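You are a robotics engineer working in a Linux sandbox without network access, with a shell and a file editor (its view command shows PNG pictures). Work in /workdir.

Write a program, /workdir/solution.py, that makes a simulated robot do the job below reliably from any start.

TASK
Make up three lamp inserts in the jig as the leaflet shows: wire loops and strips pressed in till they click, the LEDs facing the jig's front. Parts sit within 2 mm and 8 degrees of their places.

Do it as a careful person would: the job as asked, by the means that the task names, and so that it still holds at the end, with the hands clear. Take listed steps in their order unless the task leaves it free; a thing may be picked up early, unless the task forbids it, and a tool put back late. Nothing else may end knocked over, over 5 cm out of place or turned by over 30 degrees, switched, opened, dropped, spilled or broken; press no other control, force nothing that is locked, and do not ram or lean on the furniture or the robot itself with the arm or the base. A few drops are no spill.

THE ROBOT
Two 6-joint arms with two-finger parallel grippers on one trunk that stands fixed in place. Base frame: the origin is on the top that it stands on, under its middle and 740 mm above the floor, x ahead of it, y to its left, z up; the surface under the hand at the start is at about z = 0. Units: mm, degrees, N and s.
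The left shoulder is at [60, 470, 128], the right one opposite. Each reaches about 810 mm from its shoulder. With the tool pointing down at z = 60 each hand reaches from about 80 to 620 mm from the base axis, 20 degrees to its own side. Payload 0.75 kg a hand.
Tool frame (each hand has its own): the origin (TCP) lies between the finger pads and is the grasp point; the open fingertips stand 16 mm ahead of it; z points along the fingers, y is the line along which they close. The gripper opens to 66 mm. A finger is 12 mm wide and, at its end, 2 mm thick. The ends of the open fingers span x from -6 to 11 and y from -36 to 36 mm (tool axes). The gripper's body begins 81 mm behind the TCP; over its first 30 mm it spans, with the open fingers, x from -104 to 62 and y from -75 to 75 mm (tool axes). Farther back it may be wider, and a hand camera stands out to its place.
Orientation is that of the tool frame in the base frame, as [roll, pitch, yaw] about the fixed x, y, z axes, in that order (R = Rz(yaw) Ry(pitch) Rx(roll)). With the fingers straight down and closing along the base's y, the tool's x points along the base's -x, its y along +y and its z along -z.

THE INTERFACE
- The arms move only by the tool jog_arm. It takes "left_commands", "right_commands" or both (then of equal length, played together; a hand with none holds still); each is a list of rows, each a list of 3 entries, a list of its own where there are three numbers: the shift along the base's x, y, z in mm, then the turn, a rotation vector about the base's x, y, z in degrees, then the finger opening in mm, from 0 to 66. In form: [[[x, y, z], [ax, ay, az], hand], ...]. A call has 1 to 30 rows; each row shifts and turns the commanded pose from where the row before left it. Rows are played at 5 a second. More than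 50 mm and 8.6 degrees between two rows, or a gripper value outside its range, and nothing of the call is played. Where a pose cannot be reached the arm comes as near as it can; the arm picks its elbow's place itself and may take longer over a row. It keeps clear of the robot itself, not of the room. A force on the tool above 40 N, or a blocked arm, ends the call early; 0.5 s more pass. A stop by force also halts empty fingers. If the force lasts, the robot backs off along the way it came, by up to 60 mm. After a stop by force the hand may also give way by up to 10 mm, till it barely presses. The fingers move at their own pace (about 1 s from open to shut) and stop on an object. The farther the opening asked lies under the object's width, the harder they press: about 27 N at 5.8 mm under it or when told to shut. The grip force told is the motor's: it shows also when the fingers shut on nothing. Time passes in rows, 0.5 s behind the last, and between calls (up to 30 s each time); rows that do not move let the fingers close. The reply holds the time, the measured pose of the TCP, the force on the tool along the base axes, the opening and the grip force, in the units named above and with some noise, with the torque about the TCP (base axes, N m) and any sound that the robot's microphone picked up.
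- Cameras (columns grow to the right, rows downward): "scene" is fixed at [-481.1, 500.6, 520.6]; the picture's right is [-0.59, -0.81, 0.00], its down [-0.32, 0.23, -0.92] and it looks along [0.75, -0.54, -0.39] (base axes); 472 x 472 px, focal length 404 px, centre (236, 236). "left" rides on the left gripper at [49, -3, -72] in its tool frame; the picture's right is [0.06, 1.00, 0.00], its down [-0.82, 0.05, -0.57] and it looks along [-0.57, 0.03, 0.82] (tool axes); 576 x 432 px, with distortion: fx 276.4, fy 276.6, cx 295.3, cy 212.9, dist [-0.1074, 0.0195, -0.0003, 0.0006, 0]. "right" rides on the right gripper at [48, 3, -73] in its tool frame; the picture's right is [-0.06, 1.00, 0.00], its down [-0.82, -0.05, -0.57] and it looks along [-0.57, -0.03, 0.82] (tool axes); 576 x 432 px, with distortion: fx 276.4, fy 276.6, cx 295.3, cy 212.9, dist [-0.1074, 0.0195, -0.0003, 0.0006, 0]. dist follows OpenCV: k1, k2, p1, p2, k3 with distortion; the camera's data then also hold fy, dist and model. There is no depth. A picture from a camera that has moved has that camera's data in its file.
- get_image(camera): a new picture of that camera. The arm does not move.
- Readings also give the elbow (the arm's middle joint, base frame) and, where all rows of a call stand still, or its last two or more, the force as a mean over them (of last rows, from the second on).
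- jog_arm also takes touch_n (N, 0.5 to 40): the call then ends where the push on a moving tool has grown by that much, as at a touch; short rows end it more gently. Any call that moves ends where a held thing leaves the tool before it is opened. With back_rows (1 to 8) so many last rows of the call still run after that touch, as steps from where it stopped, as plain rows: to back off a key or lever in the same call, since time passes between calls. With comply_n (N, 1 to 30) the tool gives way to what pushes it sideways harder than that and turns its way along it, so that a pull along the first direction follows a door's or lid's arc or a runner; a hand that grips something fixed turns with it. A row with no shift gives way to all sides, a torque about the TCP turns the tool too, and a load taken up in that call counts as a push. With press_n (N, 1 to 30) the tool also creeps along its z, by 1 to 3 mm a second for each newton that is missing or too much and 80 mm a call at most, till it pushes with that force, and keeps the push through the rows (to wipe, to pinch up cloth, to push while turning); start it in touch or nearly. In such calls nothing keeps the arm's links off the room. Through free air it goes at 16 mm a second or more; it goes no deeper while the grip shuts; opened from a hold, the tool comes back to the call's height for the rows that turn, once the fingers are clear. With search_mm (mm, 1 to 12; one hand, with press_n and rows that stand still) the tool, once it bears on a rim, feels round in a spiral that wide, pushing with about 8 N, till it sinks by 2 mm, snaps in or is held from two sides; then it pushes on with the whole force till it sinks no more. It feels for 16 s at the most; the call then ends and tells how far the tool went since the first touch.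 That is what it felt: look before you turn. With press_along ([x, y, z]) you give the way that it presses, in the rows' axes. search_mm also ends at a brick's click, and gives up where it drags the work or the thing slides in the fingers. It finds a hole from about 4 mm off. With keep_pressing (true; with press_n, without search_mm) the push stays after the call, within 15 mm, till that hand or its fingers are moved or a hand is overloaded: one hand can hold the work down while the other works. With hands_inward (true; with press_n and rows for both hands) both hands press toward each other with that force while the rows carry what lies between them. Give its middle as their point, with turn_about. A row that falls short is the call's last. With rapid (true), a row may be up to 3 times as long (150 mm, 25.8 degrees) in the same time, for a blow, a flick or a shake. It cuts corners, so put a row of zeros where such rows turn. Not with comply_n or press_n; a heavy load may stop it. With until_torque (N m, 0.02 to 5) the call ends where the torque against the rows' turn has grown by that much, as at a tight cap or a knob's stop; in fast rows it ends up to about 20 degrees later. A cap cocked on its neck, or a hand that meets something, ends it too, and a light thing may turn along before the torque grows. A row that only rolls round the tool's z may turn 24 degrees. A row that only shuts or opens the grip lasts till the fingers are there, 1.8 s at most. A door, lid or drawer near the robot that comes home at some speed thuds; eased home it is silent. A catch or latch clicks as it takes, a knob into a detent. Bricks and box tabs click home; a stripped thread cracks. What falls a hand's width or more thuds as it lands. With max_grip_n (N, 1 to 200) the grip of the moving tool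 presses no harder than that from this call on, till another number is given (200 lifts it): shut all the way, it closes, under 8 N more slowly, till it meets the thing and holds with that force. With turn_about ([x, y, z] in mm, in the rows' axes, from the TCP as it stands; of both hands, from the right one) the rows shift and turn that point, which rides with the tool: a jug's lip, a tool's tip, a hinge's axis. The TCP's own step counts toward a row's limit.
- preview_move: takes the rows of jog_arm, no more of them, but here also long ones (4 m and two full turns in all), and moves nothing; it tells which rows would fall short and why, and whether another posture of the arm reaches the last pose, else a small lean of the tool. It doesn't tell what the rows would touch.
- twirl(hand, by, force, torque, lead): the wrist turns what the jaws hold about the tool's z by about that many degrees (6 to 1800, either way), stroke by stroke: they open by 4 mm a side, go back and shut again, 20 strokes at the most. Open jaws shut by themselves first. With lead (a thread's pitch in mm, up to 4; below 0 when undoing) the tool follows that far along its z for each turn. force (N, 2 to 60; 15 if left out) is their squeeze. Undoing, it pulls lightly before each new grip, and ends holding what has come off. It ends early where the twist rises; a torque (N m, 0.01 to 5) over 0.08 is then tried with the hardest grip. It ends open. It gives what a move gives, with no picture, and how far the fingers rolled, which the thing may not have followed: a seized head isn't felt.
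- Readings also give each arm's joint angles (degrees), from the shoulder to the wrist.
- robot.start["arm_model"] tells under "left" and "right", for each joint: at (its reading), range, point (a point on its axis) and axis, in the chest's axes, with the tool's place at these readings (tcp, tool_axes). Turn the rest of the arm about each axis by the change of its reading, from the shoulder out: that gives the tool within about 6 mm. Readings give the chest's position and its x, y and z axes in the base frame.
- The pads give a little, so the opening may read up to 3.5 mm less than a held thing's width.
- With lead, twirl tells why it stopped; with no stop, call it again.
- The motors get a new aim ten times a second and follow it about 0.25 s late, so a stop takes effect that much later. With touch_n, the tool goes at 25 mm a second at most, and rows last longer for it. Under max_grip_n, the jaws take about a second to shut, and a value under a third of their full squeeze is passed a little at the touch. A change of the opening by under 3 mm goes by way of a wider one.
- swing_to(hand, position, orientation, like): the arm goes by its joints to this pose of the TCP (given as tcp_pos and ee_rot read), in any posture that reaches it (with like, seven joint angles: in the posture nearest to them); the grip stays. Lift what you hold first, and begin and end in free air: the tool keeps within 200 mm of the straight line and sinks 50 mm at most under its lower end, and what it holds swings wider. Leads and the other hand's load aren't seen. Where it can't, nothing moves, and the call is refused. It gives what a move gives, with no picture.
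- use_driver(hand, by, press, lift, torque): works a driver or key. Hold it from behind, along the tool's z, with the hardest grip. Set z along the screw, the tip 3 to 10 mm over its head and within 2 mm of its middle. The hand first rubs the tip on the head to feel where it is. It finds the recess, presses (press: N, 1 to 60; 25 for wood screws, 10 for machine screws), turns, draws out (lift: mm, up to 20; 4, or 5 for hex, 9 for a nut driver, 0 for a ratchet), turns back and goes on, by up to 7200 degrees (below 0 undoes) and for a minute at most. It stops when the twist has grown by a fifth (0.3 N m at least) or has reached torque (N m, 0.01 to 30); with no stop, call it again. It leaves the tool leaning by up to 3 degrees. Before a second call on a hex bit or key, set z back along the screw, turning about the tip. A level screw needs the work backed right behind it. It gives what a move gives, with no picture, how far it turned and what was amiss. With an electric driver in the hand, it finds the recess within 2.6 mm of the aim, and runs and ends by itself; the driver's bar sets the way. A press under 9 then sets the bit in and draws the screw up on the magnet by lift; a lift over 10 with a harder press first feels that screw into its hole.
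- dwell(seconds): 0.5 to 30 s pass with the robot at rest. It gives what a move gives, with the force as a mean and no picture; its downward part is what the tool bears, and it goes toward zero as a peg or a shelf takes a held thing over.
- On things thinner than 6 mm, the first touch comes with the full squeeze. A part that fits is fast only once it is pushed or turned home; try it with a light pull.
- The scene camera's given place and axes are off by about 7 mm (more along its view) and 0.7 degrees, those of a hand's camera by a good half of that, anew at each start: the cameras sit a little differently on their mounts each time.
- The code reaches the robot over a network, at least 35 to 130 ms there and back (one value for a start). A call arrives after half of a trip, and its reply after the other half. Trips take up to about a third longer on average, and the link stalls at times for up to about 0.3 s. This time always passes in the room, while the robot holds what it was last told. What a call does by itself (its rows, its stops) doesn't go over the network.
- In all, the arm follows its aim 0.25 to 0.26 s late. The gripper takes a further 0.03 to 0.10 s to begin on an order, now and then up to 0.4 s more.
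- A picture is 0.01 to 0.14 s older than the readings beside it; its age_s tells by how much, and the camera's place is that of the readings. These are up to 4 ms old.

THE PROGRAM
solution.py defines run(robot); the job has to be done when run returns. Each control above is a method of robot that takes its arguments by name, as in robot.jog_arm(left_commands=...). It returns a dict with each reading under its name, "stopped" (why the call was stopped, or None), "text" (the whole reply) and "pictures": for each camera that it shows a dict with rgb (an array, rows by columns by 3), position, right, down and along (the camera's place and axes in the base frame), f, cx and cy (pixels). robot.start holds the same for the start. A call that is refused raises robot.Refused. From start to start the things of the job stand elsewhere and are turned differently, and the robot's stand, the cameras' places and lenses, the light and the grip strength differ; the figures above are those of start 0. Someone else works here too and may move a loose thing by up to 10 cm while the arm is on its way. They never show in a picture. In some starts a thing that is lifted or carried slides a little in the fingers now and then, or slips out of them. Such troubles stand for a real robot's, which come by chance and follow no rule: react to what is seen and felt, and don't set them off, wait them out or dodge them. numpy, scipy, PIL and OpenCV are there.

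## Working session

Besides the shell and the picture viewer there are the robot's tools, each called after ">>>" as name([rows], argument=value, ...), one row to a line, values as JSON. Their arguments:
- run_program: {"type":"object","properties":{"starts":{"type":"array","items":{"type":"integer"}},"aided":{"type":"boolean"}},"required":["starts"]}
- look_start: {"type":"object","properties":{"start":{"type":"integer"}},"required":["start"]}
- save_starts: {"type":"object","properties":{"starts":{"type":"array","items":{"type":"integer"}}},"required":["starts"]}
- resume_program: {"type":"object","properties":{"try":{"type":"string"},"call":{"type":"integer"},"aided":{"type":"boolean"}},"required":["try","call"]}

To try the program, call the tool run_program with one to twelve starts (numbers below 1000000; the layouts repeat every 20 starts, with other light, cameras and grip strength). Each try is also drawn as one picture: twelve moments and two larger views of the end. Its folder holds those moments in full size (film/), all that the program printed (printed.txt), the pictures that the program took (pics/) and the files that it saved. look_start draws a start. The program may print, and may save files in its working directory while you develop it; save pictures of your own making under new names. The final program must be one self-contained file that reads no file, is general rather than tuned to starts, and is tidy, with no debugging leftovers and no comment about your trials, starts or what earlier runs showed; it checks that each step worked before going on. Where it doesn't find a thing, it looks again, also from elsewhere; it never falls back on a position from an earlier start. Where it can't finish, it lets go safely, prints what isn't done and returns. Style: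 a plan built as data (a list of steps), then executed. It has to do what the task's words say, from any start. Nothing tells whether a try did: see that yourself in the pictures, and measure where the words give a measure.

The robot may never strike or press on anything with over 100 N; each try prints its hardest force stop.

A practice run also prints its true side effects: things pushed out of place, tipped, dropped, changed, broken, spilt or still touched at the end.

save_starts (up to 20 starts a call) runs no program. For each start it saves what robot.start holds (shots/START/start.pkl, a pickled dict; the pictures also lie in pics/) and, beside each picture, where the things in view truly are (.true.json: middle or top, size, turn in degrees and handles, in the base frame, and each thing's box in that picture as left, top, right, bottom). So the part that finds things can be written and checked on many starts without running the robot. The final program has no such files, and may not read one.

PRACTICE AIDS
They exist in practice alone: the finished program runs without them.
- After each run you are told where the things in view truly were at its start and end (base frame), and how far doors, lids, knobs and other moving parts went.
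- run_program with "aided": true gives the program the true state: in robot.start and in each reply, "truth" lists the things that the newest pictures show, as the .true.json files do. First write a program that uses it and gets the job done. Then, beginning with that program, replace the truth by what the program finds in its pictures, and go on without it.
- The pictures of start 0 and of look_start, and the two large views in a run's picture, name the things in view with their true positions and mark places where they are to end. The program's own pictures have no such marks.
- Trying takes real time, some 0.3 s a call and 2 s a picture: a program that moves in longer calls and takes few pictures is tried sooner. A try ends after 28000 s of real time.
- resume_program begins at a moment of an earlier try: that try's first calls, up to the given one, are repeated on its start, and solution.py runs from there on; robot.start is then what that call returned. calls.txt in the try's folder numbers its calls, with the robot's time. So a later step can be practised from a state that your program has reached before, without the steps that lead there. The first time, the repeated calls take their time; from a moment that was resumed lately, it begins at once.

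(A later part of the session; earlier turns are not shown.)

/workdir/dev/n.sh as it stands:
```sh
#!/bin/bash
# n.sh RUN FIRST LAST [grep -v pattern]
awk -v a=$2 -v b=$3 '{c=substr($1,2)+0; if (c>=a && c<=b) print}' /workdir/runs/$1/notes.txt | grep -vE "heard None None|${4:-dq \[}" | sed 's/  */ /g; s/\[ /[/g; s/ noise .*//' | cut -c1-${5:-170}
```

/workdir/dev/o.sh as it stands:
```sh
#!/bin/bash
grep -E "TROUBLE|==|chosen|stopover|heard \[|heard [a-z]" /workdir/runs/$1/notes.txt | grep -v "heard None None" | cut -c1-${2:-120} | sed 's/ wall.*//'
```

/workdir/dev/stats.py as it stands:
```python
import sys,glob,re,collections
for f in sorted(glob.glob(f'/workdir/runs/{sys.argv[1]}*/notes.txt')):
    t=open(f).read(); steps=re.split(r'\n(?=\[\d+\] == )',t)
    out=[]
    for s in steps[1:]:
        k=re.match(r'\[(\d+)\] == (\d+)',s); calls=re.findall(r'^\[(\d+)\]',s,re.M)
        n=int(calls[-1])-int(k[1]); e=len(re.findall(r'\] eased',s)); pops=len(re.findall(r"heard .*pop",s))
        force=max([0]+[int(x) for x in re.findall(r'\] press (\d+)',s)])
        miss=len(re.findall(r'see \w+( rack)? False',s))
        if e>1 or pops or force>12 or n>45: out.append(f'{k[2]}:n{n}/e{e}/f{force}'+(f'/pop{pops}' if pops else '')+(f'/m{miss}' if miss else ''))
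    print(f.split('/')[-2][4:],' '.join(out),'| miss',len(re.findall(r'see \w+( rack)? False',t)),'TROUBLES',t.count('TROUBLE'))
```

>>> run_program(starts=[112,113,114,115,116,117,118,119,122,129,132,134])

```text
start 112: the program ran to its end; ended at 501 s after 342 calls; force stops 0; side effects: none; picture: runs/037_start112/film.png
truly, at the start (base frame, mm): switch cap middle [427.0, 254.0, 11.0], turned 134.0 degrees; switch cap middle [-15.0, 329.0, 11.0], turned -173.0 degrees; light strip middle [317.0, 348.0, 156.0], turned 180.0 degrees; light strip middle [317.0, 290.0, 156.0], turned 180.0 degrees; light strip middle [317.0, 232.0, 156.0], turned 180.0 degrees; led stick middle [307.0, -532.0, 44.0], turned -90.0 degrees; battery middle [263.0, -532.0, 35.0], turned -90.0 degrees; led stick middle [307.0, -580.0, 44.0], turned -90.0 degrees; battery middle [263.0, -580.0, 35.0], turned -90.0 degrees; led stick middle [307.0, -628.0, 44.0], turned -90.0 degrees; white knob middle [170.0, -510.0, 8.0], turned -90.0 degrees; battery middle [263.0, -628.0, 35.0], turned -90.0 degrees; insert leaflet middle [483.0, -133.0, 133.0], turned -82.0 degrees; black knob middle [170.0, -570.0, 8.0], turned -90.0 degrees; red button middle [170.0, -630.0, 8.0], turned -90.0 degrees
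truly, at the end (base frame, mm): switch cap middle [216.0, 90.0, 23.0], turned 178.0 degrees; switch cap middle [216.0, 0.0, 23.0], turned 180.0 degrees; switch cap middle [217.0, -90.0, 23.0], turned -180.0 degrees; wire loop middle [231.0, 0.0, 28.0], turned 0.0 degrees; wire loop middle [207.0, 91.0, 28.0], turned -4.0 degrees; light strip middle [219.0, -90.0, 169.0], turned -179.0 degrees; wire loop middle [231.0, 90.0, 28.0], turned 1.0 degrees; wire loop middle [207.0, -90.0, 28.0], turned 1.0 degrees; light strip middle [219.0, 0.0, 169.0], turned 179.0 degrees; wire loop middle [231.0, -90.0, 28.0], turned -1.0 degrees; wire loop middle [207.0, 0.0, 28.0], turned -1.0 degrees; light strip middle [219.0, 90.0, 169.0], turned 179.0 degrees; led stick middle [307.0, -532.0, 44.0], turned -90.0 degrees; battery middle [263.0, -532.0, 35.0], turned -90.0 degrees; led stick middle [307.0, -580.0, 44.0], turned -90.0 degrees; battery middle [263.0, -580.0, 35.0], turned -90.0 degrees
All three inserts are made up.
calls 342 pics 97 wall 840 cpu 88

start 113: the program ran to its end; ended at 495 s after 368 calls; force stops 0; side effects: none; picture: runs/037_start113/film.png
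truly, at the start (base frame, mm): switch cap middle [428.0, 71.0, 11.0], turned -106.0 degrees; switch cap middle [215.0, 253.0, 11.0], turned 112.0 degrees; switch cap middle [144.0, 76.0, 11.0], turned 18.0 degrees; wire loop middle [289.0, -179.0, 24.0], turned -90.0 degrees; wire loop middle [289.0, -224.0, 24.0], turned -90.0 degrees; light strip middle [417.0, 398.0, 156.0], turned 180.0 degrees; wire loop middle [289.0, -269.0, 24.0], turned -90.0 degrees; wire loop middle [341.0, -179.0, 24.0], turned -90.0 degrees; light strip middle [417.0, 340.0, 156.0], turned 180.0 degrees; wire loop middle [341.0, -224.0, 24.0], turned -90.0 degrees; wire loop middle [341.0, -271.0, 24.0], turned -90.0 degrees; light strip middle [417.0, 282.0, 156.0], turned 180.0 degrees; insert leaflet middle [600.0, 47.0, 133.0], turned -93.0 degrees; battery middle [363.0, -482.0, 35.0], turned -90.0 degrees; white knob middle [270.0, -460.0, 8.0], turned -90.0 degrees; led stick middle [407.0, -530.0, 44.0], turned -90.0 degrees
truly, at the end (base frame, mm): switch cap middle [316.0, 50.0, 23.0], turned 180.0 degrees; switch cap middle [317.0, 140.0, 23.0], turned 178.0 degrees; switch cap middle [317.0, -40.0, 23.0], turned 178.0 degrees; wire loop middle [307.0, 50.0, 28.0], turned 0.0 degrees; wire loop middle [331.0, 140.0, 28.0], turned -1.0 degrees; light strip middle [319.0, -40.0, 169.0], turned 178.0 degrees; wire loop middle [331.0, 50.0, 28.0], turned 3.0 degrees; wire loop middle [307.0, -40.0, 28.0], turned -1.0 degrees; light strip middle [319.0, 50.0, 169.0], turned 178.0 degrees; wire loop middle [307.0, 141.0, 28.0], turned 1.0 degrees; wire loop middle [331.0, -41.0, 28.0], turned -1.0 degrees; light strip middle [319.0, 140.0, 169.0], turned 178.0 degrees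; led stick middle [407.0, -482.0, 44.0], turned -90.0 degrees; battery middle [363.0, -482.0, 35.0], turned -90.0 degrees; led stick middle [407.0, -530.0, 44.0], turned -90.0 degrees; battery middle [363.0, -530.0, 35.0], turned -90.0 degrees
All three inserts are made up.
calls 368 pics 97 wall 858 cpu 83

start 114: the program ran to its end; ended at 616 s after 431 calls; force stops 0; side effects: none; picture: runs/037_start114/film.png
truly, at the start (base frame, mm): switch cap middle [99.0, 11.0, 11.0], turned 110.0 degrees; switch cap middle [128.0, 176.0, 11.0], turned 56.0 degrees; wire loop middle [239.0, -179.0, 24.0], turned -90.0 degrees; wire loop middle [239.0, -224.0, 24.0], turned -90.0 degrees; light strip middle [367.0, 398.0, 156.0], turned 180.0 degrees; wire loop middle [239.0, -269.0, 24.0], turned -90.0 degrees; wire loop middle [291.0, -179.0, 24.0], turned -90.0 degrees; light strip middle [367.0, 340.0, 156.0], turned 180.0 degrees; wire loop middle [291.0, -224.0, 24.0], turned -90.0 degrees; wire loop middle [291.0, -271.0, 24.0], turned -90.0 degrees; light strip middle [367.0, 282.0, 156.0], turned 180.0 degrees; insert leaflet middle [498.0, -27.0, 133.0], turned -92.0 degrees; led stick middle [357.0, -482.0, 44.0], turned -90.0 degrees; battery middle [313.0, -482.0, 35.0], turned -90.0 degrees; white knob middle [220.0, -460.0, 8.0], turned -90.0 degrees; led stick middle [357.0, -530.0, 44.0], turned -90.0 degrees
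truly, at the end (base frame, mm): switch cap middle [267.0, 50.0, 23.0], turned -179.0 degrees; switch cap middle [267.0, 140.0, 23.0], turned -179.0 degrees; switch cap middle [267.0, -40.0, 23.0], turned 179.0 degrees; wire loop middle [257.0, 50.0, 28.0], turned -1.0 degrees; wire loop middle [281.0, 140.0, 28.0], turned -1.0 degrees; light strip middle [269.0, -40.0, 169.0], turned 180.0 degrees; wire loop middle [281.0, 50.0, 28.0], turned 1.0 degrees; wire loop middle [257.0, -40.0, 28.0], turned -4.0 degrees; light strip middle [269.0, 50.0, 169.0], turned -179.0 degrees; wire loop middle [257.0, 139.0, 28.0], turned 1.0 degrees; wire loop middle [281.0, -41.0, 28.0], turned 0.0 degrees; light strip middle [269.0, 140.0, 169.0], turned -179.0 degrees; led stick middle [357.0, -482.0, 44.0], turned -90.0 degrees; battery middle [313.0, -482.0, 35.0], turned -90.0 degrees; led stick middle [357.0, -530.0, 44.0], turned -90.0 degrees; battery middle [313.0, -530.0, 35.0], turned -90.0 degrees
cap in the middle ring: no hand can take the cap there
All three inserts are made up.
calls 431 pics 113 wall 1014 cpu 115

start 115: the program ran to its end; ended at 568 s after 385 calls; force stops 0; side effects: none; picture: runs/037_start115/film.png
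truly, at the start (base frame, mm): switch cap middle [260.0, 236.0, 11.0], turned 89.0 degrees; switch cap middle [87.0, 107.0, 11.0], turned 49.0 degrees; switch cap middle [217.0, 384.0, 11.0], turned 96.0 degrees; wire loop middle [289.0, -229.0, 24.0], turned -90.0 degrees; wire loop middle [289.0, -274.0, 24.0], turned -90.0 degrees; wire loop middle [289.0, -319.0, 24.0], turned -90.0 degrees; wire loop middle [341.0, -229.0, 24.0], turned -90.0 degrees; light strip middle [417.0, 290.0, 156.0], turned 180.0 degrees; wire loop middle [341.0, -274.0, 24.0], turned -90.0 degrees; wire loop middle [341.0, -321.0, 24.0], turned -90.0 degrees; light strip middle [417.0, 232.0, 156.0], turned 180.0 degrees; led stick middle [407.0, -532.0, 44.0], turned -90.0 degrees; battery middle [363.0, -532.0, 35.0], turned -90.0 degrees; insert leaflet middle [577.0, -131.0, 133.0], turned -78.0 degrees; white knob middle [270.0, -510.0, 8.0], turned -90.0 degrees; led stick middle [407.0, -580.0, 44.0], turned -90.0 degrees
truly, at the end (base frame, mm): switch cap middle [317.0, 90.0, 23.0], turned -180.0 degrees; switch cap middle [317.0, -90.0, 23.0], turned -180.0 degrees; switch cap middle [317.0, 0.0, 23.0], turned 179.0 degrees; wire loop middle [331.0, 0.0, 28.0], turned 1.0 degrees; wire loop middle [331.0, 90.0, 28.0], turned -1.0 degrees; light strip middle [320.0, -90.0, 169.0], turned 180.0 degrees; wire loop middle [307.0, 90.0, 28.0], turned 0.0 degrees; wire loop middle [308.0, -90.0, 28.0], turned 2.0 degrees; light strip middle [319.0, 0.0, 169.0], turned 179.0 degrees; wire loop middle [332.0, -90.0, 28.0], turned 0.0 degrees; wire loop middle [307.0, 0.0, 28.0], turned -1.0 degrees; light strip middle [319.0, 90.0, 169.0], turned -180.0 degrees; led stick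 middle [407.0, -532.0, 44.0], turned -90.0 degrees; battery middle [363.0, -532.0, 35.0], turned -90.0 degrees; white knob middle [270.0, -510.0, 8.0], turned -90.0 degrees; led stick middle [407.0, -580.0, 44.0], turned -90.0 degrees
cap in the right ring: something is in the right hand's way
All three inserts are made up.
calls 385 pics 103 wall 920 cpu 91

start 116: the program ran to its end; ended at 527 s after 357 calls; force stops 0; side effects: none; picture: runs/037_start116/film.png
truly, at the start (base frame, mm): switch cap middle [410.0, 210.0, 11.0], turned -161.0 degrees; switch cap middle [211.0, 245.0, 11.0], turned -94.0 degrees; switch cap middle [328.0, 519.0, 11.0], turned 56.0 degrees; wire loop middle [289.0, -129.0, 24.0], turned -90.0 degrees; wire loop middle [289.0, -174.0, 24.0], turned -90.0 degrees; light strip middle [417.0, 448.0, 156.0], turned 180.0 degrees; wire loop middle [289.0, -219.0, 24.0], turned -90.0 degrees; wire loop middle [341.0, -129.0, 24.0], turned -90.0 degrees; light strip middle [417.0, 390.0, 156.0], turned 180.0 degrees; wire loop middle [341.0, -174.0, 24.0], turned -90.0 degrees; wire loop middle [341.0, -221.0, 24.0], turned -90.0 degrees; light strip middle [417.0, 332.0, 156.0], turned 180.0 degrees; insert leaflet middle [496.0, -60.0, 133.0], turned -94.0 degrees; white knob middle [270.0, -410.0, 8.0], turned -90.0 degrees; battery middle [363.0, -432.0, 35.0], turned -90.0 degrees; led stick middle [407.0, -432.0, 44.0], turned -90.0 degrees
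truly, at the end (base frame, mm): switch cap middle [316.0, 100.0, 23.0], turned -180.0 degrees; switch cap middle [316.0, 10.0, 23.0], turned 178.0 degrees; switch cap middle [317.0, 190.0, 23.0], turned 180.0 degrees; wire loop middle [331.0, 100.0, 28.0], turned -2.0 degrees; wire loop middle [331.0, 190.0, 28.0], turned 0.0 degrees; light strip middle [319.0, 10.0, 169.0], turned 178.0 degrees; wire loop middle [331.0, 9.0, 28.0], turned -1.0 degrees; wire loop middle [307.0, 10.0, 28.0], turned -3.0 degrees; light strip middle [319.0, 100.0, 169.0], turned -180.0 degrees; wire loop middle [307.0, 190.0, 28.0], turned -1.0 degrees; wire loop middle [307.0, 100.0, 28.0], turned 0.0 degrees; light strip middle [319.0, 190.0, 169.0], turned 179.0 degrees; led stick middle [407.0, -432.0, 44.0], turned -90.0 degrees; battery middle [363.0, -432.0, 35.0], turned -90.0 degrees; led stick middle [407.0, -480.0, 44.0], turned -90.0 degrees; battery middle [363.0, -480.0, 35.0], turned -90.0 degrees
All three inserts are made up.
calls 357 pics 97 wall 899 cpu 91

start 117: the program ran to its end; ended at 560 s after 409 calls; force stops 0; side effects: none; picture: runs/037_start117/film.png
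truly, at the start (base frame, mm): switch cap middle [195.0, 293.0, 11.0], turned -56.0 degrees; switch cap middle [130.0, 75.0, 11.0], turned 155.0 degrees; switch cap middle [96.0, 341.0, 11.0], turned -10.0 degrees; wire loop middle [239.0, -179.0, 24.0], turned -90.0 degrees; light strip middle [367.0, 398.0, 156.0], turned 180.0 degrees; wire loop middle [291.0, -179.0, 24.0], turned -90.0 degrees; light strip middle [367.0, 340.0, 156.0], turned 180.0 degrees; wire loop middle [291.0, -224.0, 24.0], turned -90.0 degrees; wire loop middle [291.0, -271.0, 24.0], turned -90.0 degrees; light strip middle [367.0, 282.0, 156.0], turned 180.0 degrees; insert leaflet middle [467.0, 17.0, 133.0], turned -95.0 degrees; led stick middle [357.0, -482.0, 44.0], turned -90.0 degrees; battery middle [313.0, -482.0, 35.0], turned -90.0 degrees; led stick middle [357.0, -530.0, 44.0], turned -90.0 degrees; battery middle [313.0, -530.0, 35.0], turned -90.0 degrees; led stick middle [357.0, -578.0, 44.0], turned -90.0 degrees
truly, at the end (base frame, mm): switch cap middle [267.0, 140.0, 23.0], turned -180.0 degrees; switch cap middle [267.0, -40.0, 23.0], turned -179.0 degrees; switch cap middle [266.0, 50.0, 23.0], turned 177.0 degrees; wire loop middle [257.0, 50.0, 28.0], turned -3.0 degrees; wire loop middle [281.0, 140.0, 28.0], turned 0.0 degrees; light strip middle [270.0, -40.0, 169.0], turned -180.0 degrees; wire loop middle [281.0, 49.0, 28.0], turned -3.0 degrees; wire loop middle [258.0, -40.0, 28.0], turned 0.0 degrees; light strip middle [269.0, 50.0, 169.0], turned 178.0 degrees; wire loop middle [257.0, 140.0, 28.0], turned 0.0 degrees; wire loop middle [282.0, -40.0, 28.0], turned 2.0 degrees; light strip middle [269.0, 140.0, 169.0], turned 179.0 degrees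; led stick middle [357.0, -482.0, 44.0], turned -90.0 degrees; battery middle [313.0, -482.0, 35.0], turned -90.0 degrees; led stick middle [357.0, -530.0, 44.0], turned -90.0 degrees; battery middle [313.0, -530.0, 35.0], turned -90.0 degrees
All three inserts are made up.
calls 409 pics 113 wall 922 cpu 96

start 118: the program ran to its end; ended at 495 s after 348 calls; force stops 0; side effects: none; picture: runs/037_start118/film.png
truly, at the start (base frame, mm): switch cap middle [375.0, 24.0, 11.0], turned -68.0 degrees; switch cap middle [128.0, 201.0, 11.0], turned -79.0 degrees; switch cap middle [69.0, 108.0, 11.0], turned 10.0 degrees; wire loop middle [239.0, -229.0, 24.0], turned -90.0 degrees; wire loop middle [239.0, -274.0, 24.0], turned -90.0 degrees; light strip middle [367.0, 348.0, 156.0], turned 180.0 degrees; wire loop middle [239.0, -319.0, 24.0], turned -90.0 degrees; wire loop middle [291.0, -229.0, 24.0], turned -90.0 degrees; light strip middle [367.0, 290.0, 156.0], turned 180.0 degrees; wire loop middle [291.0, -274.0, 24.0], turned -90.0 degrees; wire loop middle [291.0, -321.0, 24.0], turned -90.0 degrees; light strip middle [367.0, 232.0, 156.0], turned 180.0 degrees; led stick middle [357.0, -532.0, 44.0], turned -90.0 degrees; battery middle [313.0, -532.0, 35.0], turned -90.0 degrees; led stick middle [357.0, -580.0, 44.0], turned -90.0 degrees; battery middle [313.0, -580.0, 35.0], turned -90.0 degrees
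truly, at the end (base frame, mm): switch cap middle [267.0, 0.0, 23.0], turned 180.0 degrees; switch cap middle [267.0, -90.0, 23.0], turned -179.0 degrees; switch cap middle [266.0, 90.0, 23.0], turned 179.0 degrees; wire loop middle [281.0, 0.0, 28.0], turned 0.0 degrees; wire loop middle [257.0, 91.0, 28.0], turned -2.0 degrees; light strip middle [269.0, -90.0, 169.0], turned -180.0 degrees; wire loop middle [281.0, 90.0, 28.0], turned 2.0 degrees; wire loop middle [257.0, -91.0, 28.0], turned -1.0 degrees; light strip middle [269.0, 0.0, 169.0], turned 179.0 degrees; wire loop middle [281.0, -90.0, 28.0], turned 4.0 degrees; wire loop middle [257.0, 0.0, 28.0], turned -2.0 degrees; light strip middle [269.0, 90.0, 169.0], turned 178.0 degrees; led stick middle [357.0, -532.0, 44.0], turned -90.0 degrees; battery middle [313.0, -532.0, 35.0], turned -90.0 degrees; led stick middle [357.0, -580.0, 44.0], turned -90.0 degrees; battery middle [313.0, -580.0, 35.0], turned -90.0 degrees
All three inserts are made up.
calls 348 pics 98 wall 828 cpu 87

start 119: the program ran to its end; ended at 505 s after 358 calls; force stops 0; side effects: none; picture: runs/037_start119/film.png
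truly, at the start (base frame, mm): switch cap middle [180.0, 257.0, 11.0], turned 104.0 degrees; switch cap middle [296.0, 370.0, 11.0], turned -103.0 degrees; switch cap middle [213.0, 420.0, 11.0], turned -174.0 degrees; wire loop middle [289.0, -79.0, 24.0], turned -90.0 degrees; wire loop middle [289.0, -124.0, 24.0], turned -90.0 degrees; light strip middle [417.0, 498.0, 156.0], turned 180.0 degrees; wire loop middle [289.0, -169.0, 24.0], turned -90.0 degrees; wire loop middle [341.0, -79.0, 24.0], turned -90.0 degrees; light strip middle [417.0, 440.0, 156.0], turned 180.0 degrees; wire loop middle [341.0, -124.0, 24.0], turned -90.0 degrees; wire loop middle [341.0, -171.0, 24.0], turned -90.0 degrees; light strip middle [417.0, 382.0, 156.0], turned 180.0 degrees; insert leaflet middle [544.0, 81.0, 133.0], turned -100.0 degrees; led stick middle [407.0, -382.0, 44.0], turned -90.0 degrees; battery middle [363.0, -382.0, 35.0], turned -90.0 degrees; white knob middle [270.0, -360.0, 8.0], turned -90.0 degrees
truly, at the end (base frame, mm): switch cap middle [317.0, 60.0, 23.0], turned 178.0 degrees; switch cap middle [317.0, 240.0, 23.0], turned -177.0 degrees; switch cap middle [317.0, 150.0, 23.0], turned 180.0 degrees; wire loop middle [331.0, 241.0, 28.0], turned 4.0 degrees; wire loop middle [331.0, 150.0, 28.0], turned 0.0 degrees; light strip middle [319.0, 60.0, 169.0], turned 177.0 degrees; wire loop middle [331.0, 60.0, 28.0], turned -2.0 degrees; wire loop middle [307.0, 240.0, 28.0], turned 2.0 degrees; light strip middle [319.0, 150.0, 169.0], turned -180.0 degrees; wire loop middle [307.0, 150.0, 28.0], turned -2.0 degrees; wire loop middle [307.0, 60.0, 28.0], turned -1.0 degrees; light strip middle [319.0, 240.0, 169.0], turned -179.0 degrees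; led stick middle [407.0, -382.0, 44.0], turned -90.0 degrees; led stick middle [407.0, -430.0, 44.0], turned -90.0 degrees; battery middle [363.0, -382.0, 35.0], turned -90.0 degrees; battery middle [363.0, -430.0, 35.0], turned -90.0 degrees
All three inserts are made up.
calls 358 pics 91 wall 813 cpu 79

start 122: the program ran to its end; ended at 601 s after 410 calls; force stops 0; side effects: none; picture: runs/037_start122/film.png
truly, at the start (base frame, mm): switch cap middle [397.0, 291.0, 11.0], turned 128.0 degrees; switch cap middle [99.0, 306.0, 11.0], turned -38.0 degrees; switch cap middle [92.0, 127.0, 11.0], turned 89.0 degrees; wire loop middle [189.0, -179.0, 24.0], turned -90.0 degrees; wire loop middle [189.0, -224.0, 24.0], turned -90.0 degrees; light strip middle [317.0, 398.0, 156.0], turned 180.0 degrees; wire loop middle [189.0, -269.0, 24.0], turned -90.0 degrees; wire loop middle [241.0, -179.0, 24.0], turned -90.0 degrees; light strip middle [317.0, 340.0, 156.0], turned 180.0 degrees; wire loop middle [241.0, -224.0, 24.0], turned -90.0 degrees; wire loop middle [241.0, -271.0, 24.0], turned -90.0 degrees; light strip middle [317.0, 282.0, 156.0], turned 180.0 degrees; insert leaflet middle [466.0, -102.0, 133.0], turned -81.0 degrees; led stick middle [307.0, -482.0, 44.0], turned -90.0 degrees
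truly, at the end (base frame, mm): switch cap middle [217.0, 50.0, 23.0], turned 179.0 degrees; switch cap middle [217.0, 140.0, 23.0], turned -180.0 degrees; switch cap middle [217.0, -40.0, 23.0], turned -180.0 degrees; wire loop middle [207.0, 50.0, 28.0], turned 0.0 degrees; wire loop middle [231.0, 140.0, 28.0], turned 3.0 degrees; light strip middle [219.0, -40.0, 169.0], turned 179.0 degrees; wire loop middle [231.0, 50.0, 28.0], turned 1.0 degrees; wire loop middle [207.0, -40.0, 28.0], turned 0.0 degrees; light strip middle [219.0, 50.0, 169.0], turned 179.0 degrees; wire loop middle [207.0, 140.0, 28.0], turned 0.0 degrees; wire loop middle [231.0, -40.0, 28.0], turned 1.0 degrees; light strip middle [219.0, 140.0, 169.0], turned 180.0 degrees; led stick middle [307.0, -482.0, 44.0], turned -90.0 degrees; battery middle [263.0, -482.0, 35.0], turned -90.0 degrees; led stick middle [307.0, -530.0, 44.0], turned -90.0 degrees; battery middle [263.0, -530.0, 35.0], turned -90.0 degrees
All three inserts are made up.
calls 410 pics 111 wall 938 cpu 107

start 129: the program ran to its end; ended at 551 s after 364 calls; force stops 0; side effects: none; picture: runs/037_start129/film.png
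truly, at the start (base frame, mm): switch cap middle [148.0, 154.0, 11.0], turned 15.0 degrees; switch cap middle [468.0, 431.0, 11.0], turned -90.0 degrees; switch cap middle [190.0, 415.0, 11.0], turned 179.0 degrees; light strip middle [367.0, 448.0, 156.0], turned 180.0 degrees; wire loop middle [239.0, -219.0, 24.0], turned -90.0 degrees; wire loop middle [291.0, -129.0, 24.0], turned -90.0 degrees; light strip middle [367.0, 390.0, 156.0], turned 180.0 degrees; wire loop middle [291.0, -174.0, 24.0], turned -90.0 degrees; wire loop middle [291.0, -221.0, 24.0], turned -90.0 degrees; light strip middle [367.0, 332.0, 156.0], turned 180.0 degrees; insert leaflet middle [546.0, 138.0, 133.0], turned -90.0 degrees; led stick middle [357.0, -432.0, 44.0], turned -90.0 degrees; battery middle [313.0, -432.0, 35.0], turned -90.0 degrees; led stick middle [357.0, -480.0, 44.0], turned -90.0 degrees; battery middle [313.0, -480.0, 35.0], turned -90.0 degrees; led stick middle [357.0, -528.0, 44.0], turned -90.0 degrees
truly, at the end (base frame, mm): switch cap middle [267.0, 10.0, 23.0], turned 178.0 degrees; switch cap middle [266.0, 190.0, 23.0], turned -179.0 degrees; switch cap middle [267.0, 100.0, 23.0], turned -179.0 degrees; wire loop middle [257.0, 100.0, 28.0], turned 0.0 degrees; wire loop middle [281.0, 190.0, 28.0], turned 1.0 degrees; light strip middle [269.0, 10.0, 169.0], turned 179.0 degrees; wire loop middle [281.0, 101.0, 28.0], turned 3.0 degrees; wire loop middle [257.0, 10.0, 28.0], turned 0.0 degrees; light strip middle [269.0, 100.0, 169.0], turned -179.0 degrees; wire loop middle [257.0, 190.0, 28.0], turned 0.0 degrees; wire loop middle [281.0, 10.0, 28.0], turned -2.0 degrees; light strip middle [269.0, 190.0, 169.0], turned -179.0 degrees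; led stick middle [357.0, -432.0, 44.0], turned -90.0 degrees; battery middle [313.0, -432.0, 35.0], turned -90.0 degrees; led stick middle [357.0, -480.0, 44.0], turned -90.0 degrees; battery middle [313.0, -480.0, 35.0], turned -90.0 degrees
cap in the left ring: the cap has left the fingers
cap in the left ring: the right arm was stopped: stopped in row 1 (left hand): the held thing left the tool; the commanded pose is now the measured one
All three inserts are made up.
calls 364 pics 100 wall 875 cpu 101

start 132: the program ran to its end; ended at 519 s after 360 calls; force stops 0; side effects: none; picture: runs/037_start132/film.png
truly, at the start (base frame, mm): switch cap middle [232.0, 406.0, 11.0], turned -134.0 degrees; switch cap middle [-15.0, 329.0, 11.0], turned -173.0 degrees; light strip middle [317.0, 348.0, 156.0], turned 180.0 degrees; light strip middle [317.0, 290.0, 156.0], turned 180.0 degrees; light strip middle [317.0, 232.0, 156.0], turned 180.0 degrees; insert leaflet middle [483.0, -133.0, 133.0], turned -82.0 degrees; led stick middle [307.0, -532.0, 44.0], turned -90.0 degrees; battery middle [263.0, -532.0, 35.0], turned -90.0 degrees; led stick middle [307.0, -580.0, 44.0], turned -90.0 degrees; battery middle [263.0, -580.0, 35.0], turned -90.0 degrees; white knob middle [170.0, -510.0, 8.0], turned -90.0 degrees; led stick middle [307.0, -628.0, 44.0], turned -90.0 degrees; battery middle [263.0, -628.0, 35.0], turned -90.0 degrees; black knob middle [170.0, -570.0, 8.0], turned -90.0 degrees
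truly, at the end (base frame, mm): switch cap middle [217.0, 90.0, 23.0], turned 178.0 degrees; switch cap middle [216.0, 0.0, 23.0], turned 180.0 degrees; switch cap middle [217.0, -90.0, 23.0], turned -179.0 degrees; wire loop middle [231.0, 0.0, 28.0], turned -1.0 degrees; wire loop middle [207.0, 90.0, 28.0], turned -2.0 degrees; light strip middle [219.0, -90.0, 169.0], turned -180.0 degrees; wire loop middle [231.0, 89.0, 28.0], turned -1.0 degrees; wire loop middle [207.0, -90.0, 28.0], turned 1.0 degrees; light strip middle [219.0, 0.0, 169.0], turned -180.0 degrees; wire loop middle [231.0, -89.0, 28.0], turned 1.0 degrees; wire loop middle [207.0, 0.0, 28.0], turned -2.0 degrees; light strip middle [219.0, 90.0, 169.0], turned 178.0 degrees; led stick middle [307.0, -532.0, 44.0], turned -90.0 degrees; battery middle [263.0, -532.0, 35.0], turned -90.0 degrees; led stick middle [307.0, -580.0, 44.0], turned -90.0 degrees; battery middle [263.0, -580.0, 35.0], turned -90.0 degrees
All three inserts are made up.
calls 360 pics 97 wall 864 cpu 86

start 134: the program ran to its end; ended at 594 s after 413 calls; force stops 0; side effects: none; picture: runs/037_start134/film.png
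truly, at the start (base frame, mm): switch cap middle [551.0, 240.0, 11.0], turned -71.0 degrees; switch cap middle [99.0, 11.0, 11.0], turned 110.0 degrees; switch cap middle [128.0, 176.0, 11.0], turned 56.0 degrees; light strip middle [367.0, 398.0, 156.0], turned 180.0 degrees; wire loop middle [239.0, -269.0, 24.0], turned -90.0 degrees; wire loop middle [291.0, -179.0, 24.0], turned -90.0 degrees; light strip middle [367.0, 340.0, 156.0], turned 180.0 degrees; wire loop middle [291.0, -224.0, 24.0], turned -90.0 degrees; wire loop middle [291.0, -271.0, 24.0], turned -90.0 degrees; light strip middle [367.0, 282.0, 156.0], turned 180.0 degrees; insert leaflet middle [498.0, -27.0, 133.0], turned -92.0 degrees; led stick middle [357.0, -482.0, 44.0], turned -90.0 degrees; battery middle [313.0, -482.0, 35.0], turned -90.0 degrees; led stick middle [357.0, -530.0, 44.0], turned -90.0 degrees; battery middle [313.0, -530.0, 35.0], turned -90.0 degrees; white knob middle [220.0, -460.0, 8.0], turned -90.0 degrees
truly, at the end (base frame, mm): switch cap middle [267.0, 50.0, 23.0], turned -179.0 degrees; switch cap middle [266.0, 140.0, 23.0], turned -179.0 degrees; switch cap middle [267.0, -40.0, 23.0], turned 179.0 degrees; wire loop middle [257.0, 50.0, 28.0], turned 2.0 degrees; wire loop middle [281.0, 140.0, 28.0], turned 1.0 degrees; light strip middle [269.0, -40.0, 169.0], turned 180.0 degrees; wire loop middle [281.0, 51.0, 28.0], turned -1.0 degrees; wire loop middle [257.0, -40.0, 28.0], turned 0.0 degrees; light strip middle [269.0, 50.0, 169.0], turned -178.0 degrees; wire loop middle [257.0, 140.0, 28.0], turned 1.0 degrees; wire loop middle [281.0, -40.0, 28.0], turned -2.0 degrees; light strip middle [269.0, 140.0, 169.0], turned -179.0 degrees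; led stick middle [357.0, -482.0, 44.0], turned -90.0 degrees; battery middle [313.0, -482.0, 35.0], turned -90.0 degrees; led stick middle [357.0, -530.0, 44.0], turned -90.0 degrees; battery middle [313.0, -530.0, 35.0], turned -90.0 degrees
cap in the middle ring: no hand can take the cap there
All three inserts are made up.
calls 413 pics 104 wall 951 cpu 114
```

```bash
cd /workdir; python3 dev/stats.py 037; grep -n "TROUBLE" runs/037_start115/notes.txt runs/037_start129/notes.txt | cut -c1-150; dev/o.sh 037_start114 | head -14;  dev/o.sh 037_start134 | head -14
```

```text
start112  | miss 2 TROUBLES 0
start113  | miss 2 TROUBLES 0
start114 1:n37/e2/f6/m2 3:n44/e2/f3 4:n47/e2/f12 10:n50/e2/f6/m2 | miss 11 TROUBLES 1
start115  | miss 9 TROUBLES 1
start116  | miss 3 TROUBLES 0
start117 11:n97/e2/f12/m7 | miss 11 TROUBLES 0
start118 1:n29/e2/f6 | miss 2 TROUBLES 0
start119  | miss 1 TROUBLES 0
start122 1:n56/e3/f6 3:n46/e2/f3 | miss 4 TROUBLES 0
start129  | miss 2 TROUBLES 2
start132  | miss 3 TROUBLES 0
start134 2:n26/e2/f6 3:n46/e2/f6 10:n42/e2/f3/pop1/m2 | miss 2 TROUBLES 1
runs/037_start115/notes.txt:73:[29] TROUBLE something is in the right hand's way
runs/037_start129/notes.txt:145:[54] TROUBLE the cap has left the fingers
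runs/037_start129/notes.txt:149:[55] TROUBLE the right arm was stopped: stopped in row 1 (left hand): the held thing left the tool; the commanded pose
[0] == 0 find the jig, the racks and the leaflet
[18] == 1 cap in the right ring
[18] chosen cap 0.29 left [124.33 175.39   0.  ] 6.36 0.24
[55] == 2 cap in the left ring
[55] chosen cap 0.68 left [98.3   8.53 -0.  ] 6.36 0.56
[82] == 3 cap in the middle ring
[82] chosen cap inf left [546.8  242.82   0.  ] 6.36 5.04
[82] TROUBLE no hand can take the cap there
[82] == 3 cap in the middle ring
[82] stopover 17.50 left [546.8  242.82   0.  ] [128. 176.   0.] [-10.77   2.29  30.46  13.08 124.46  -6.81]
[105] chosen cap 0.20 left [126.78 176.19  -0.  ] 25.50 0.04
[126] == 4 back loop in the left ring
[126] chosen loop 0.88 right [ 236.67 -224.07   12.02] 1.90 0.56
[167] heard snap None
[0] == 0 find the jig, the racks and the leaflet
[18] == 1 cap in the right ring
[18] chosen cap 0.29 left [122.77 176.66   0.  ] 6.36 0.24
[47] == 2 cap in the left ring
[47] chosen cap 0.68 left [96.98  9.82 -0.  ] 6.36 0.56
[73] == 3 cap in the middle ring
[73] chosen cap inf left [546.11 244.45   0.  ] 6.36 5.04
[73] TROUBLE no hand can take the cap there
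[73] == 3 cap in the middle ring
[73] stopover 18.06 left [546.11 244.45   0.  ] [128. 176.   0.] [-10.77   2.29  30.46  13.08 124.46  -6.81]
[95] chosen cap 0.20 left [129.75 174.33  -0.  ] 25.50 0.04
[119] == 4 back loop in the left ring
[119] chosen loop 0.89 right [ 236.54 -222.47   12.  ] 1.90 0.56
[138] heard snap None
```

```bash
cd /workdir; dev/n.sh 037_start115 18 34 "xxx" 170 | grep -v "\] cap \|leaflet\|rack \[\|jig \[" | head -40; echo; dev/n.sh 037_start129 46 62 "dq \[|step \[" 170 | head -40
```

```text
[18] == 1 cap in the right ring wall 64
[18] chosen cap 0.65 right [86.1 103.18 -0. ] 6.36 0.24
[19] None
[20] see cap True 0.74 inn [4.13 -3.88 0.27 0.19 -0.37 -1.01] prior [4.11 4.27 4.56 0.67 0.77 2.37]
[20] front 0.02 0.04
[21] None
[21] step [0.22 1.71 3.99 0.87 -0.09 -0.1 ]
[22] None
[22] dq [0. -0.39 0. 0. -0.27 0.03] got [0.02 -0.03 -0.2 0. -0.09 -0.11] bias [-0.18 0.2 0.25 0.09 -0.14 0.18]
[22] step [0.3 0.39 2.62 0.54 -0.05 -0.21]
[23] None
[23] dq [0. -0.26 0. 0. 0. 0.12] got [-0.01 -0.03 0.01 -0.01 -0.43 0.02] bias [-0.18 0.13 0.25 0.09 0.03 0.21]
[23] settled [-0.02 -1.21 2.24 0.1 0. -0.12] 2
[24] see cap True 0.68 inn [0.23 0.17 -0. 0.24 -0.29 -0.02] prior [0.38 0.48 0.88 0.36 0.33 0.53]
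[24] front 0.02 0.07
[25] None
[25] step [-1. 0.39 1.25 0.23 -0.12 0.05]
[26] None
[26] dq [0. -0.11 0. 0.28 0. -0.13] got [0.06 0.12 0.19 0.49 -0.01 0.09] bias [-0.11 -0.37 0.15 0.03 -0.08 0.07]
[26] step [1.47 1.27 3.23 0.49 -0.64 0.18]
[27] None
[27] dq [0. -0.34 0. -0.37 -0.2 -0.13] got [-0.04 -0.77 0.19 -0.6 -0.73 0.09] bias [-0.11 -0.23 -0.04 0.1 0.08 -0.12]
[27] step [-1.47 -1.74 -3.39 -0.73 0.08 0.28]
[28] None
[28] dq [0. 0.34 0. 0.34 0.34 -0.3 ] got [0.03 -0.02 -0. 0.43 0.21 -0.4 ] bias [-0.11 -0.13 -0.04 0.08 0.12 -0.09]
[28] step [0.44 -1.23 -3.68 -0.64 -0.31 -0.08]
[29] None
[29] dq [0. 0.35 0. -0.17 0.13 0.12] got [-0.01 -0. 0.02 -0.21 0.01 -0.09] bias [-0.11 -0.02 -0.04 0.09 0.16 0.1 ]
[29] step [-0.42 -1.03 -3.49 -0.6 -0.1 -0.2 ]
[29] TROUBLE something is in the right hand's way
[30] None
[30] == 1 cap in the right ring wall 90
[30] chosen cap 0.84 right [86.46 103.27 0. ] 6.36 0.56
[31] None
[32] see cap True 0.78 inn [-0.35 0.89 0.13 0.1 0.55 0.4 ] prior [5.75 5.71 5.46 1.06 1.17 1.24]
[32] front 0.04 0.11
[33] None
[33] settled [-0.55 -0.92 0.36 -0.29 0.15 0.49] 0
[34] see cap True 0.73 inn [0.2 -0.03 -0.2 -0.2 0.29 0.02] prior [0.43 0.45 0.93 0.39 0.35 0.48]

[46] None
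[47] None
[47] settled [-0.02 -0.08 1.15 0.18 0.42 -0.66] 1
[48] see cap True 0.74 inn [0.12 0.11 -0.04 0.01 -0.08 0.06] prior [0.7 0.49 0.68 0.44 0.47 0.59]
[48] front 0.03 0.08
[49] None
[50] None
[51] None
[51] settled [0.44 0.02 0.55 0.06 0.35 0.19] 2
[52] None
[52] shut 14.60 23.80 [-0.28 0.52 -0.48 0.2 0.06 -0.34]
[53] None
[54] None
[54] TROUBLE the cap has left the fingers
[54] == 2 cap in the left ring wall 143
[55] None
[55] heard None stopped in row 1 (left hand): the held thing left the tool; the commanded pose is now the measured one
[55] TROUBLE the right arm was stopped: stopped in row 1 (left hand): the held thing left the tool; the commanded pose is now the measured one
[56] None
[57] None
[57] == 2 cap in the left ring wall 146
[58] None
[58] vantage 280.00 65.00 2.45 0.00 180.00 25.00 [30.] [-55.74 -16.27 116.05 0. 80.23 4.26]
[59] None
[60] see jig True 0.77 inn [-1.37 0.51 2.03 0.06 0.22 -0.38] prior [8.84 8.42 7.24 1.35 1.24 1.52]
[60] cap 0.40 0.80 0.41 [230.14 132.8 5.67] [-0.27 0.1 0.96] -177.39
[60] cap 0.47 0.72 0.72 [419.45 116.48 9.79] [0.06 0.08 0.99] 165.45
[60] chosen cap 1.62 left [419.45 116.48 9.79] 6.36 0.56
[61] None
[62] see cap True 0.71 inn [-13.63 4.68 -10.83 -5.12 2.95 3.05] prior [7.28 5.3 6.32 2.83 3.73 3.04]
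[62] front 0.12 0.14
```

```bash
cd /workdir; dev/o.sh 037_start117 | grep -A4 "== 11"; a=$(grep "== 11" runs/037_start117/notes.txt | head -1 | tr -d '[]' | cut -d' ' -f1); dev/n.sh 037_start117 $a $((a+97)) "dq \[|step \[|see jig True|vantage" 130 | head -120
```

```text
[280] == 11 strip in the middle ring
[280] chosen strip 0.01 left [358.29 342.26  12.03] 1.80 0.01
[371] heard snap None
[377] == 12 strip in the left ring
[377] chosen strip 0.37 left [358.64 284.    11.99] 1.80 0.16
[280] see ring True 0.83 inn [-1.3 -0.7 -0.8 0.07 -0.04 0.67] prior [0.49 0.44 0.49 0.2 0.24 0.29]
[280] see cap True 0.73 inn [0.31 0.22 0.25 -0.09 0.01 -0.2 ] prior [0.45 0.44 0.46 0.55 0.53 0.66]
[280] seated True True [-0.43 0.07 -0.08 -0.14 0.1 0.34]
[280] == 11 strip in the middle ring wall 694
[280] chosen strip 0.01 left [358.29 342.26 12.03] 1.80 0.01
[281] None
[282] see strip rack True 0.69 inn [0.04 -4.04 0.48 -0.65 -1.27 -0.39] prior [2.94 2.57 2.61 0.59 0.57 0.66]
[282] see strip True 0.76 inn [0.83 -1.08 1.05 0.36 -0.17 -4.79] prior [0.89 0.75 0.47 1.62 1.04 2.02]
[283] None
[284] see strip rack True 0.76 inn [1.47 4.24 -0.63 1.3 -0.28 0.48] prior [2.5 2.18 1.78 0.52 0.55 0.44]
[284] see strip True 0.79 inn [0.67 -3.23 1.87 -0.24 -0.88 0.46] prior [0.55 1.56 0.73 0.97 0.89 1.27]
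[285] None
[285] settled [1.92 0.44 1.65 0.04 0.05 0.2 ] 0
[286] see strip rack True 0.76 inn [-0.4 0.82 -0.16 0.41 -0.2 0.07] prior [0.51 1.43 0.74 0.29 0.35 0.28]
[286] see strip True 0.86 inn [0.43 -0.24 0.05 -0.33 -0.55 0.54] prior [0.36 1.32 0.62 0.85 0.6 1.2 ]
[287] None
[288] None
[289] None
[289] settled [0.4 0.36 0.87 0.08 -0.06 -0.32] 2
[290] None
[290] shut 0.50 30.40 [-0.6 0.43 -0.76 0.25 0.08 0.21]
[291] None
[292] None
[293] None
[294] see strip True 0.75 inn [0.24 -0.22 -3.02 0.88 -0.38 0.05] prior [0.56 2.38 1.2 2.5 0.64 0.64]
[294] see cap True 0.80 inn [0.12 -0.1 0.48 -0.05 0.06 -0.08] prior [0.43 0.89 0.64 0.73 0.78 1.18]
[295] see cap True 0.73 inn [1.37 0.41 1.1 -0.08 0.06 0.02] prior [0.54 0.39 0.48 0.53 0.54 0.67]
[295] see strip False 0.18 inn [-0.02 -0.38 -0.1 -2.25 -0.22 0.08] prior [0.6 1.73 0.86 1.69 0.46 0.68]
[295] doubt True True [0.61 1.74 0.87 1.72 0.49 0.76] pinch [2.55 -0.02 0.33 0.13 0.14 -0.28]
[296] see strip True 0.77 inn [0.03 -0.31 1.65 -0.43 -0.13 -0.02] prior [0.43 4.59 2.33 4.77 0.53 0.74]
[296] see cap True 0.80 inn [0.02 -0.68 -0.05 -0.1 0.04 -0.12] prior [0.38 1.07 0.64 0.44 0.57 0.57]
[297] see cap True 0.75 inn [1.33 0.44 1.18 -0.23 0.11 0.08] prior [0.52 0.32 0.44 0.4 0.42 0.46]
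[297] see strip False 0.18 inn [-0.08 0.6 0.03 -1.73 -0.12 0.09] prior [0.67 2.48 1.08 2.19 0.51 0.78]
[297] doubt True True [0.55 2.48 1.04 2.2 0.49 0.79] pinch [1.14 -0.01 -0.13 0.15 0.41 -0.28]
[298] None
[299] None
[299] settled [-0.65 -0.44 -0.29 -0.41 0.16 -0.43] 1
[300] see strip True 0.72 inn [-0.06 1.73 -0.54 1.88 -0.01 -0.2 ] prior [0.21 2.47 0.93 2.31 0.31 0.68]
[300] see cap True 0.84 inn [-0.28 -1.1 -1.22 -0.44 -0.23 0.14] prior [1.14 1.12 1.32 0.36 0.41 0.45]
[301] see cap True 0.69 inn [0.5 0.75 0.53 0.02 -0.32 0.2 ] prior [0.52 0.33 0.47 0.31 0.34 0.35]
[301] see strip False 0.09 inn [-0.13 1.35 0.82 0.31 -0.13 0.04] prior [0.54 2.04 0.94 1.77 0.45 0.73]
[301] doubt True True [0.33 2.04 0.88 1.77 0.41 0.72] pinch [1.32 -0. -0.04 0.18 -0.41 -0.26]
[302] None
[303] None
[303] settled [0.09 -0.02 -0.05 0.08 0.23 -0.2 ] 2
[304] None
[305] None
[305] settled [0.35 0.55 -1.43 -0.36 -0.36 -0.09] 1
[306] see strip True 0.81 inn [-0.34 6.95 -2.36 5.61 0.24 -0.69] prior [0.18 2.11 0.86 1.92 0.28 0.64]
[306] see cap True 0.84 inn [0.27 -0.22 -0.06 -0.16 -0.07 0.07] prior [0.43 0.61 0.58 0.29 0.32 0.35]
[307] see cap True 0.68 inn [0.33 0.7 0.6 -0.02 -0.32 0.19] prior [0.51 0.32 0.47 0.27 0.3 0.31]
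[307] see strip False 0.15 inn [-0.08 -1.32 1.66 -1.68 -0.28 0.1 ] prior [0.52 1.49 0.93 1.17 0.41 0.69]
[307] doubt True True [0.31 1.48 0.86 1.16 0.36 0.66] pinch [1.65 0.01 0.68 0.22 -3.82 -0.08]
[308] None
[309] None
[310] None
[311] None
[312] None
[313] None
[314] None
[315] None
[315] settled [0.31 0.06 -0.03 1.76 -0.26 -0.07] 8
[316] see strip True 0.81 inn [-0.09 1.37 0.1 1.55 0.04 -0.24] prior [0.16 1.61 0.87 1.39 0.26 0.6 ]
[316] see cap True 0.81 inn [-0.21 0.16 0.13 0.06 0.04 0.11] prior [0.43 0.51 0.54 0.25 0.28 0.31]
[317] see cap True 0.67 inn [0.27 0.68 0.9 -0.19 -0.22 -0.02] prior [0.5 0.32 0.46 0.25 0.27 0.28]
[317] see strip False 0.19 inn [-0.18 -0.91 2.08 0.32 -0.19 0.17] prior [0.5 1.4 0.86 1.08 0.39 0.65]
[317] doubt True True [0.29 1.39 0.8 1.07 0.33 0.62] pinch [1.45 0.02 0.58 0.23 -4.54 -0.05]
[318] None
[319] None
[320] None
[321] None
[322] None
[323] None
[324] None
[325] None
[325] settled [-0. -0.2 0.25 2.14 0.04 0.09] 8
[326] None
[327] None
[327] settled [-1.05 1.06 -1.85 2.26 0.08 0.11] 1
[328] see strip True 0.81 inn [-0.14 2.42 -0.89 1.83 0.09 -0.5 ] prior [0.15 1.54 0.82 1.32 0.24 0.57]
[328] see cap True 0.83 inn [-0.02 0.1 -0.17 -0.1 -0.02 -0.05] prior [0.37 0.45 0.47 0.22 0.25 0.27]
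[329] see cap True 0.68 inn [0.3 0.46 1.05 -0.14 -0.25 0.16] prior [0.49 0.32 0.46 0.23 0.25 0.26]
[329] see strip False 0.06 inn [-0.02 -1.32 1.43 0.62 -0.1 0.07] prior [0.49 1.29 0.83 0.97 0.37 0.62]
[329] doubt True True [0.29 1.27 0.77 0.96 0.31 0.59] pinch [1.47 0.02 0.77 0.26 -5.44 0.01]
[330] None
[331] None
[332] None
[333] None
[334] None
[335] None
[336] None
[337] None
[337] settled [-0.68 0.65 -1.17 1.84 0.96 -0.36] 8
[338] see strip True 0.78 inn [-0.2 2.33 -0.96 2.33 0.15 -0.11] prior [0.15 1.44 0.8 1.24 0.23 0.54]
[338] see cap True 0.80 inn [0.4 -0.55 -0.53 -0.15 0.07 -0.17] prior [0.46 0.44 0.49 0.2 0.23 0.25]
[339] see cap True 0.68 inn [0.53 0.34 1.09 -0.1 -0.1 0.22] prior [0.48 0.32 0.45 0.22 0.24 0.24]
[339] see strip False 0.10 inn [-0.04 -1.96 2.31 0.45 -0.08 0.11] prior [0.48 1.27 0.83 1.02 0.35 0.6 ]
[339] doubt True True [0.29 1.25 0.77 1.02 0.3 0.57] pinch [1.59 0.03 0.92 0.25 -6.15 0.05]
[340] None
[341] None
[342] None
[343] None
[344] None
[345] None
[346] None
[347] None
[347] settled [-0.21 0.07 -0.26 2.1 0.65 -0.51] 8
[348] None
[348] press 0 [0.06 -0.38 -6.06 1.92 0.14 -0.84] False [-1.1, 2.9, 4.2]
[349] None
[349] press 0 [0.41 0.63 -5.81 2.2 -0.21 -0.95] False [-2.1, 3.6, 5.7]
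[350] None
[350] press 3 [0.42 0.48 -5.65 2. 0.25 -0.35] False [-0.3, 1.1, 6.4]
[351] None
[351] press 6 [0.67 0.42 -5.8 1.61 1.37 0.92] False [-1.2, 0.0, 12.0]
[352] None
[352] press 9 [1.19 0.28 -5.66 0.76 2.33 1.81] False [0.0, -1.6, 10.6]
[353] None
[353] press 12 [1.12 -0.18 -5.59 -0.11 3.23 2.53] False [-0.4, -3.1, 14.0]
[354] None
```

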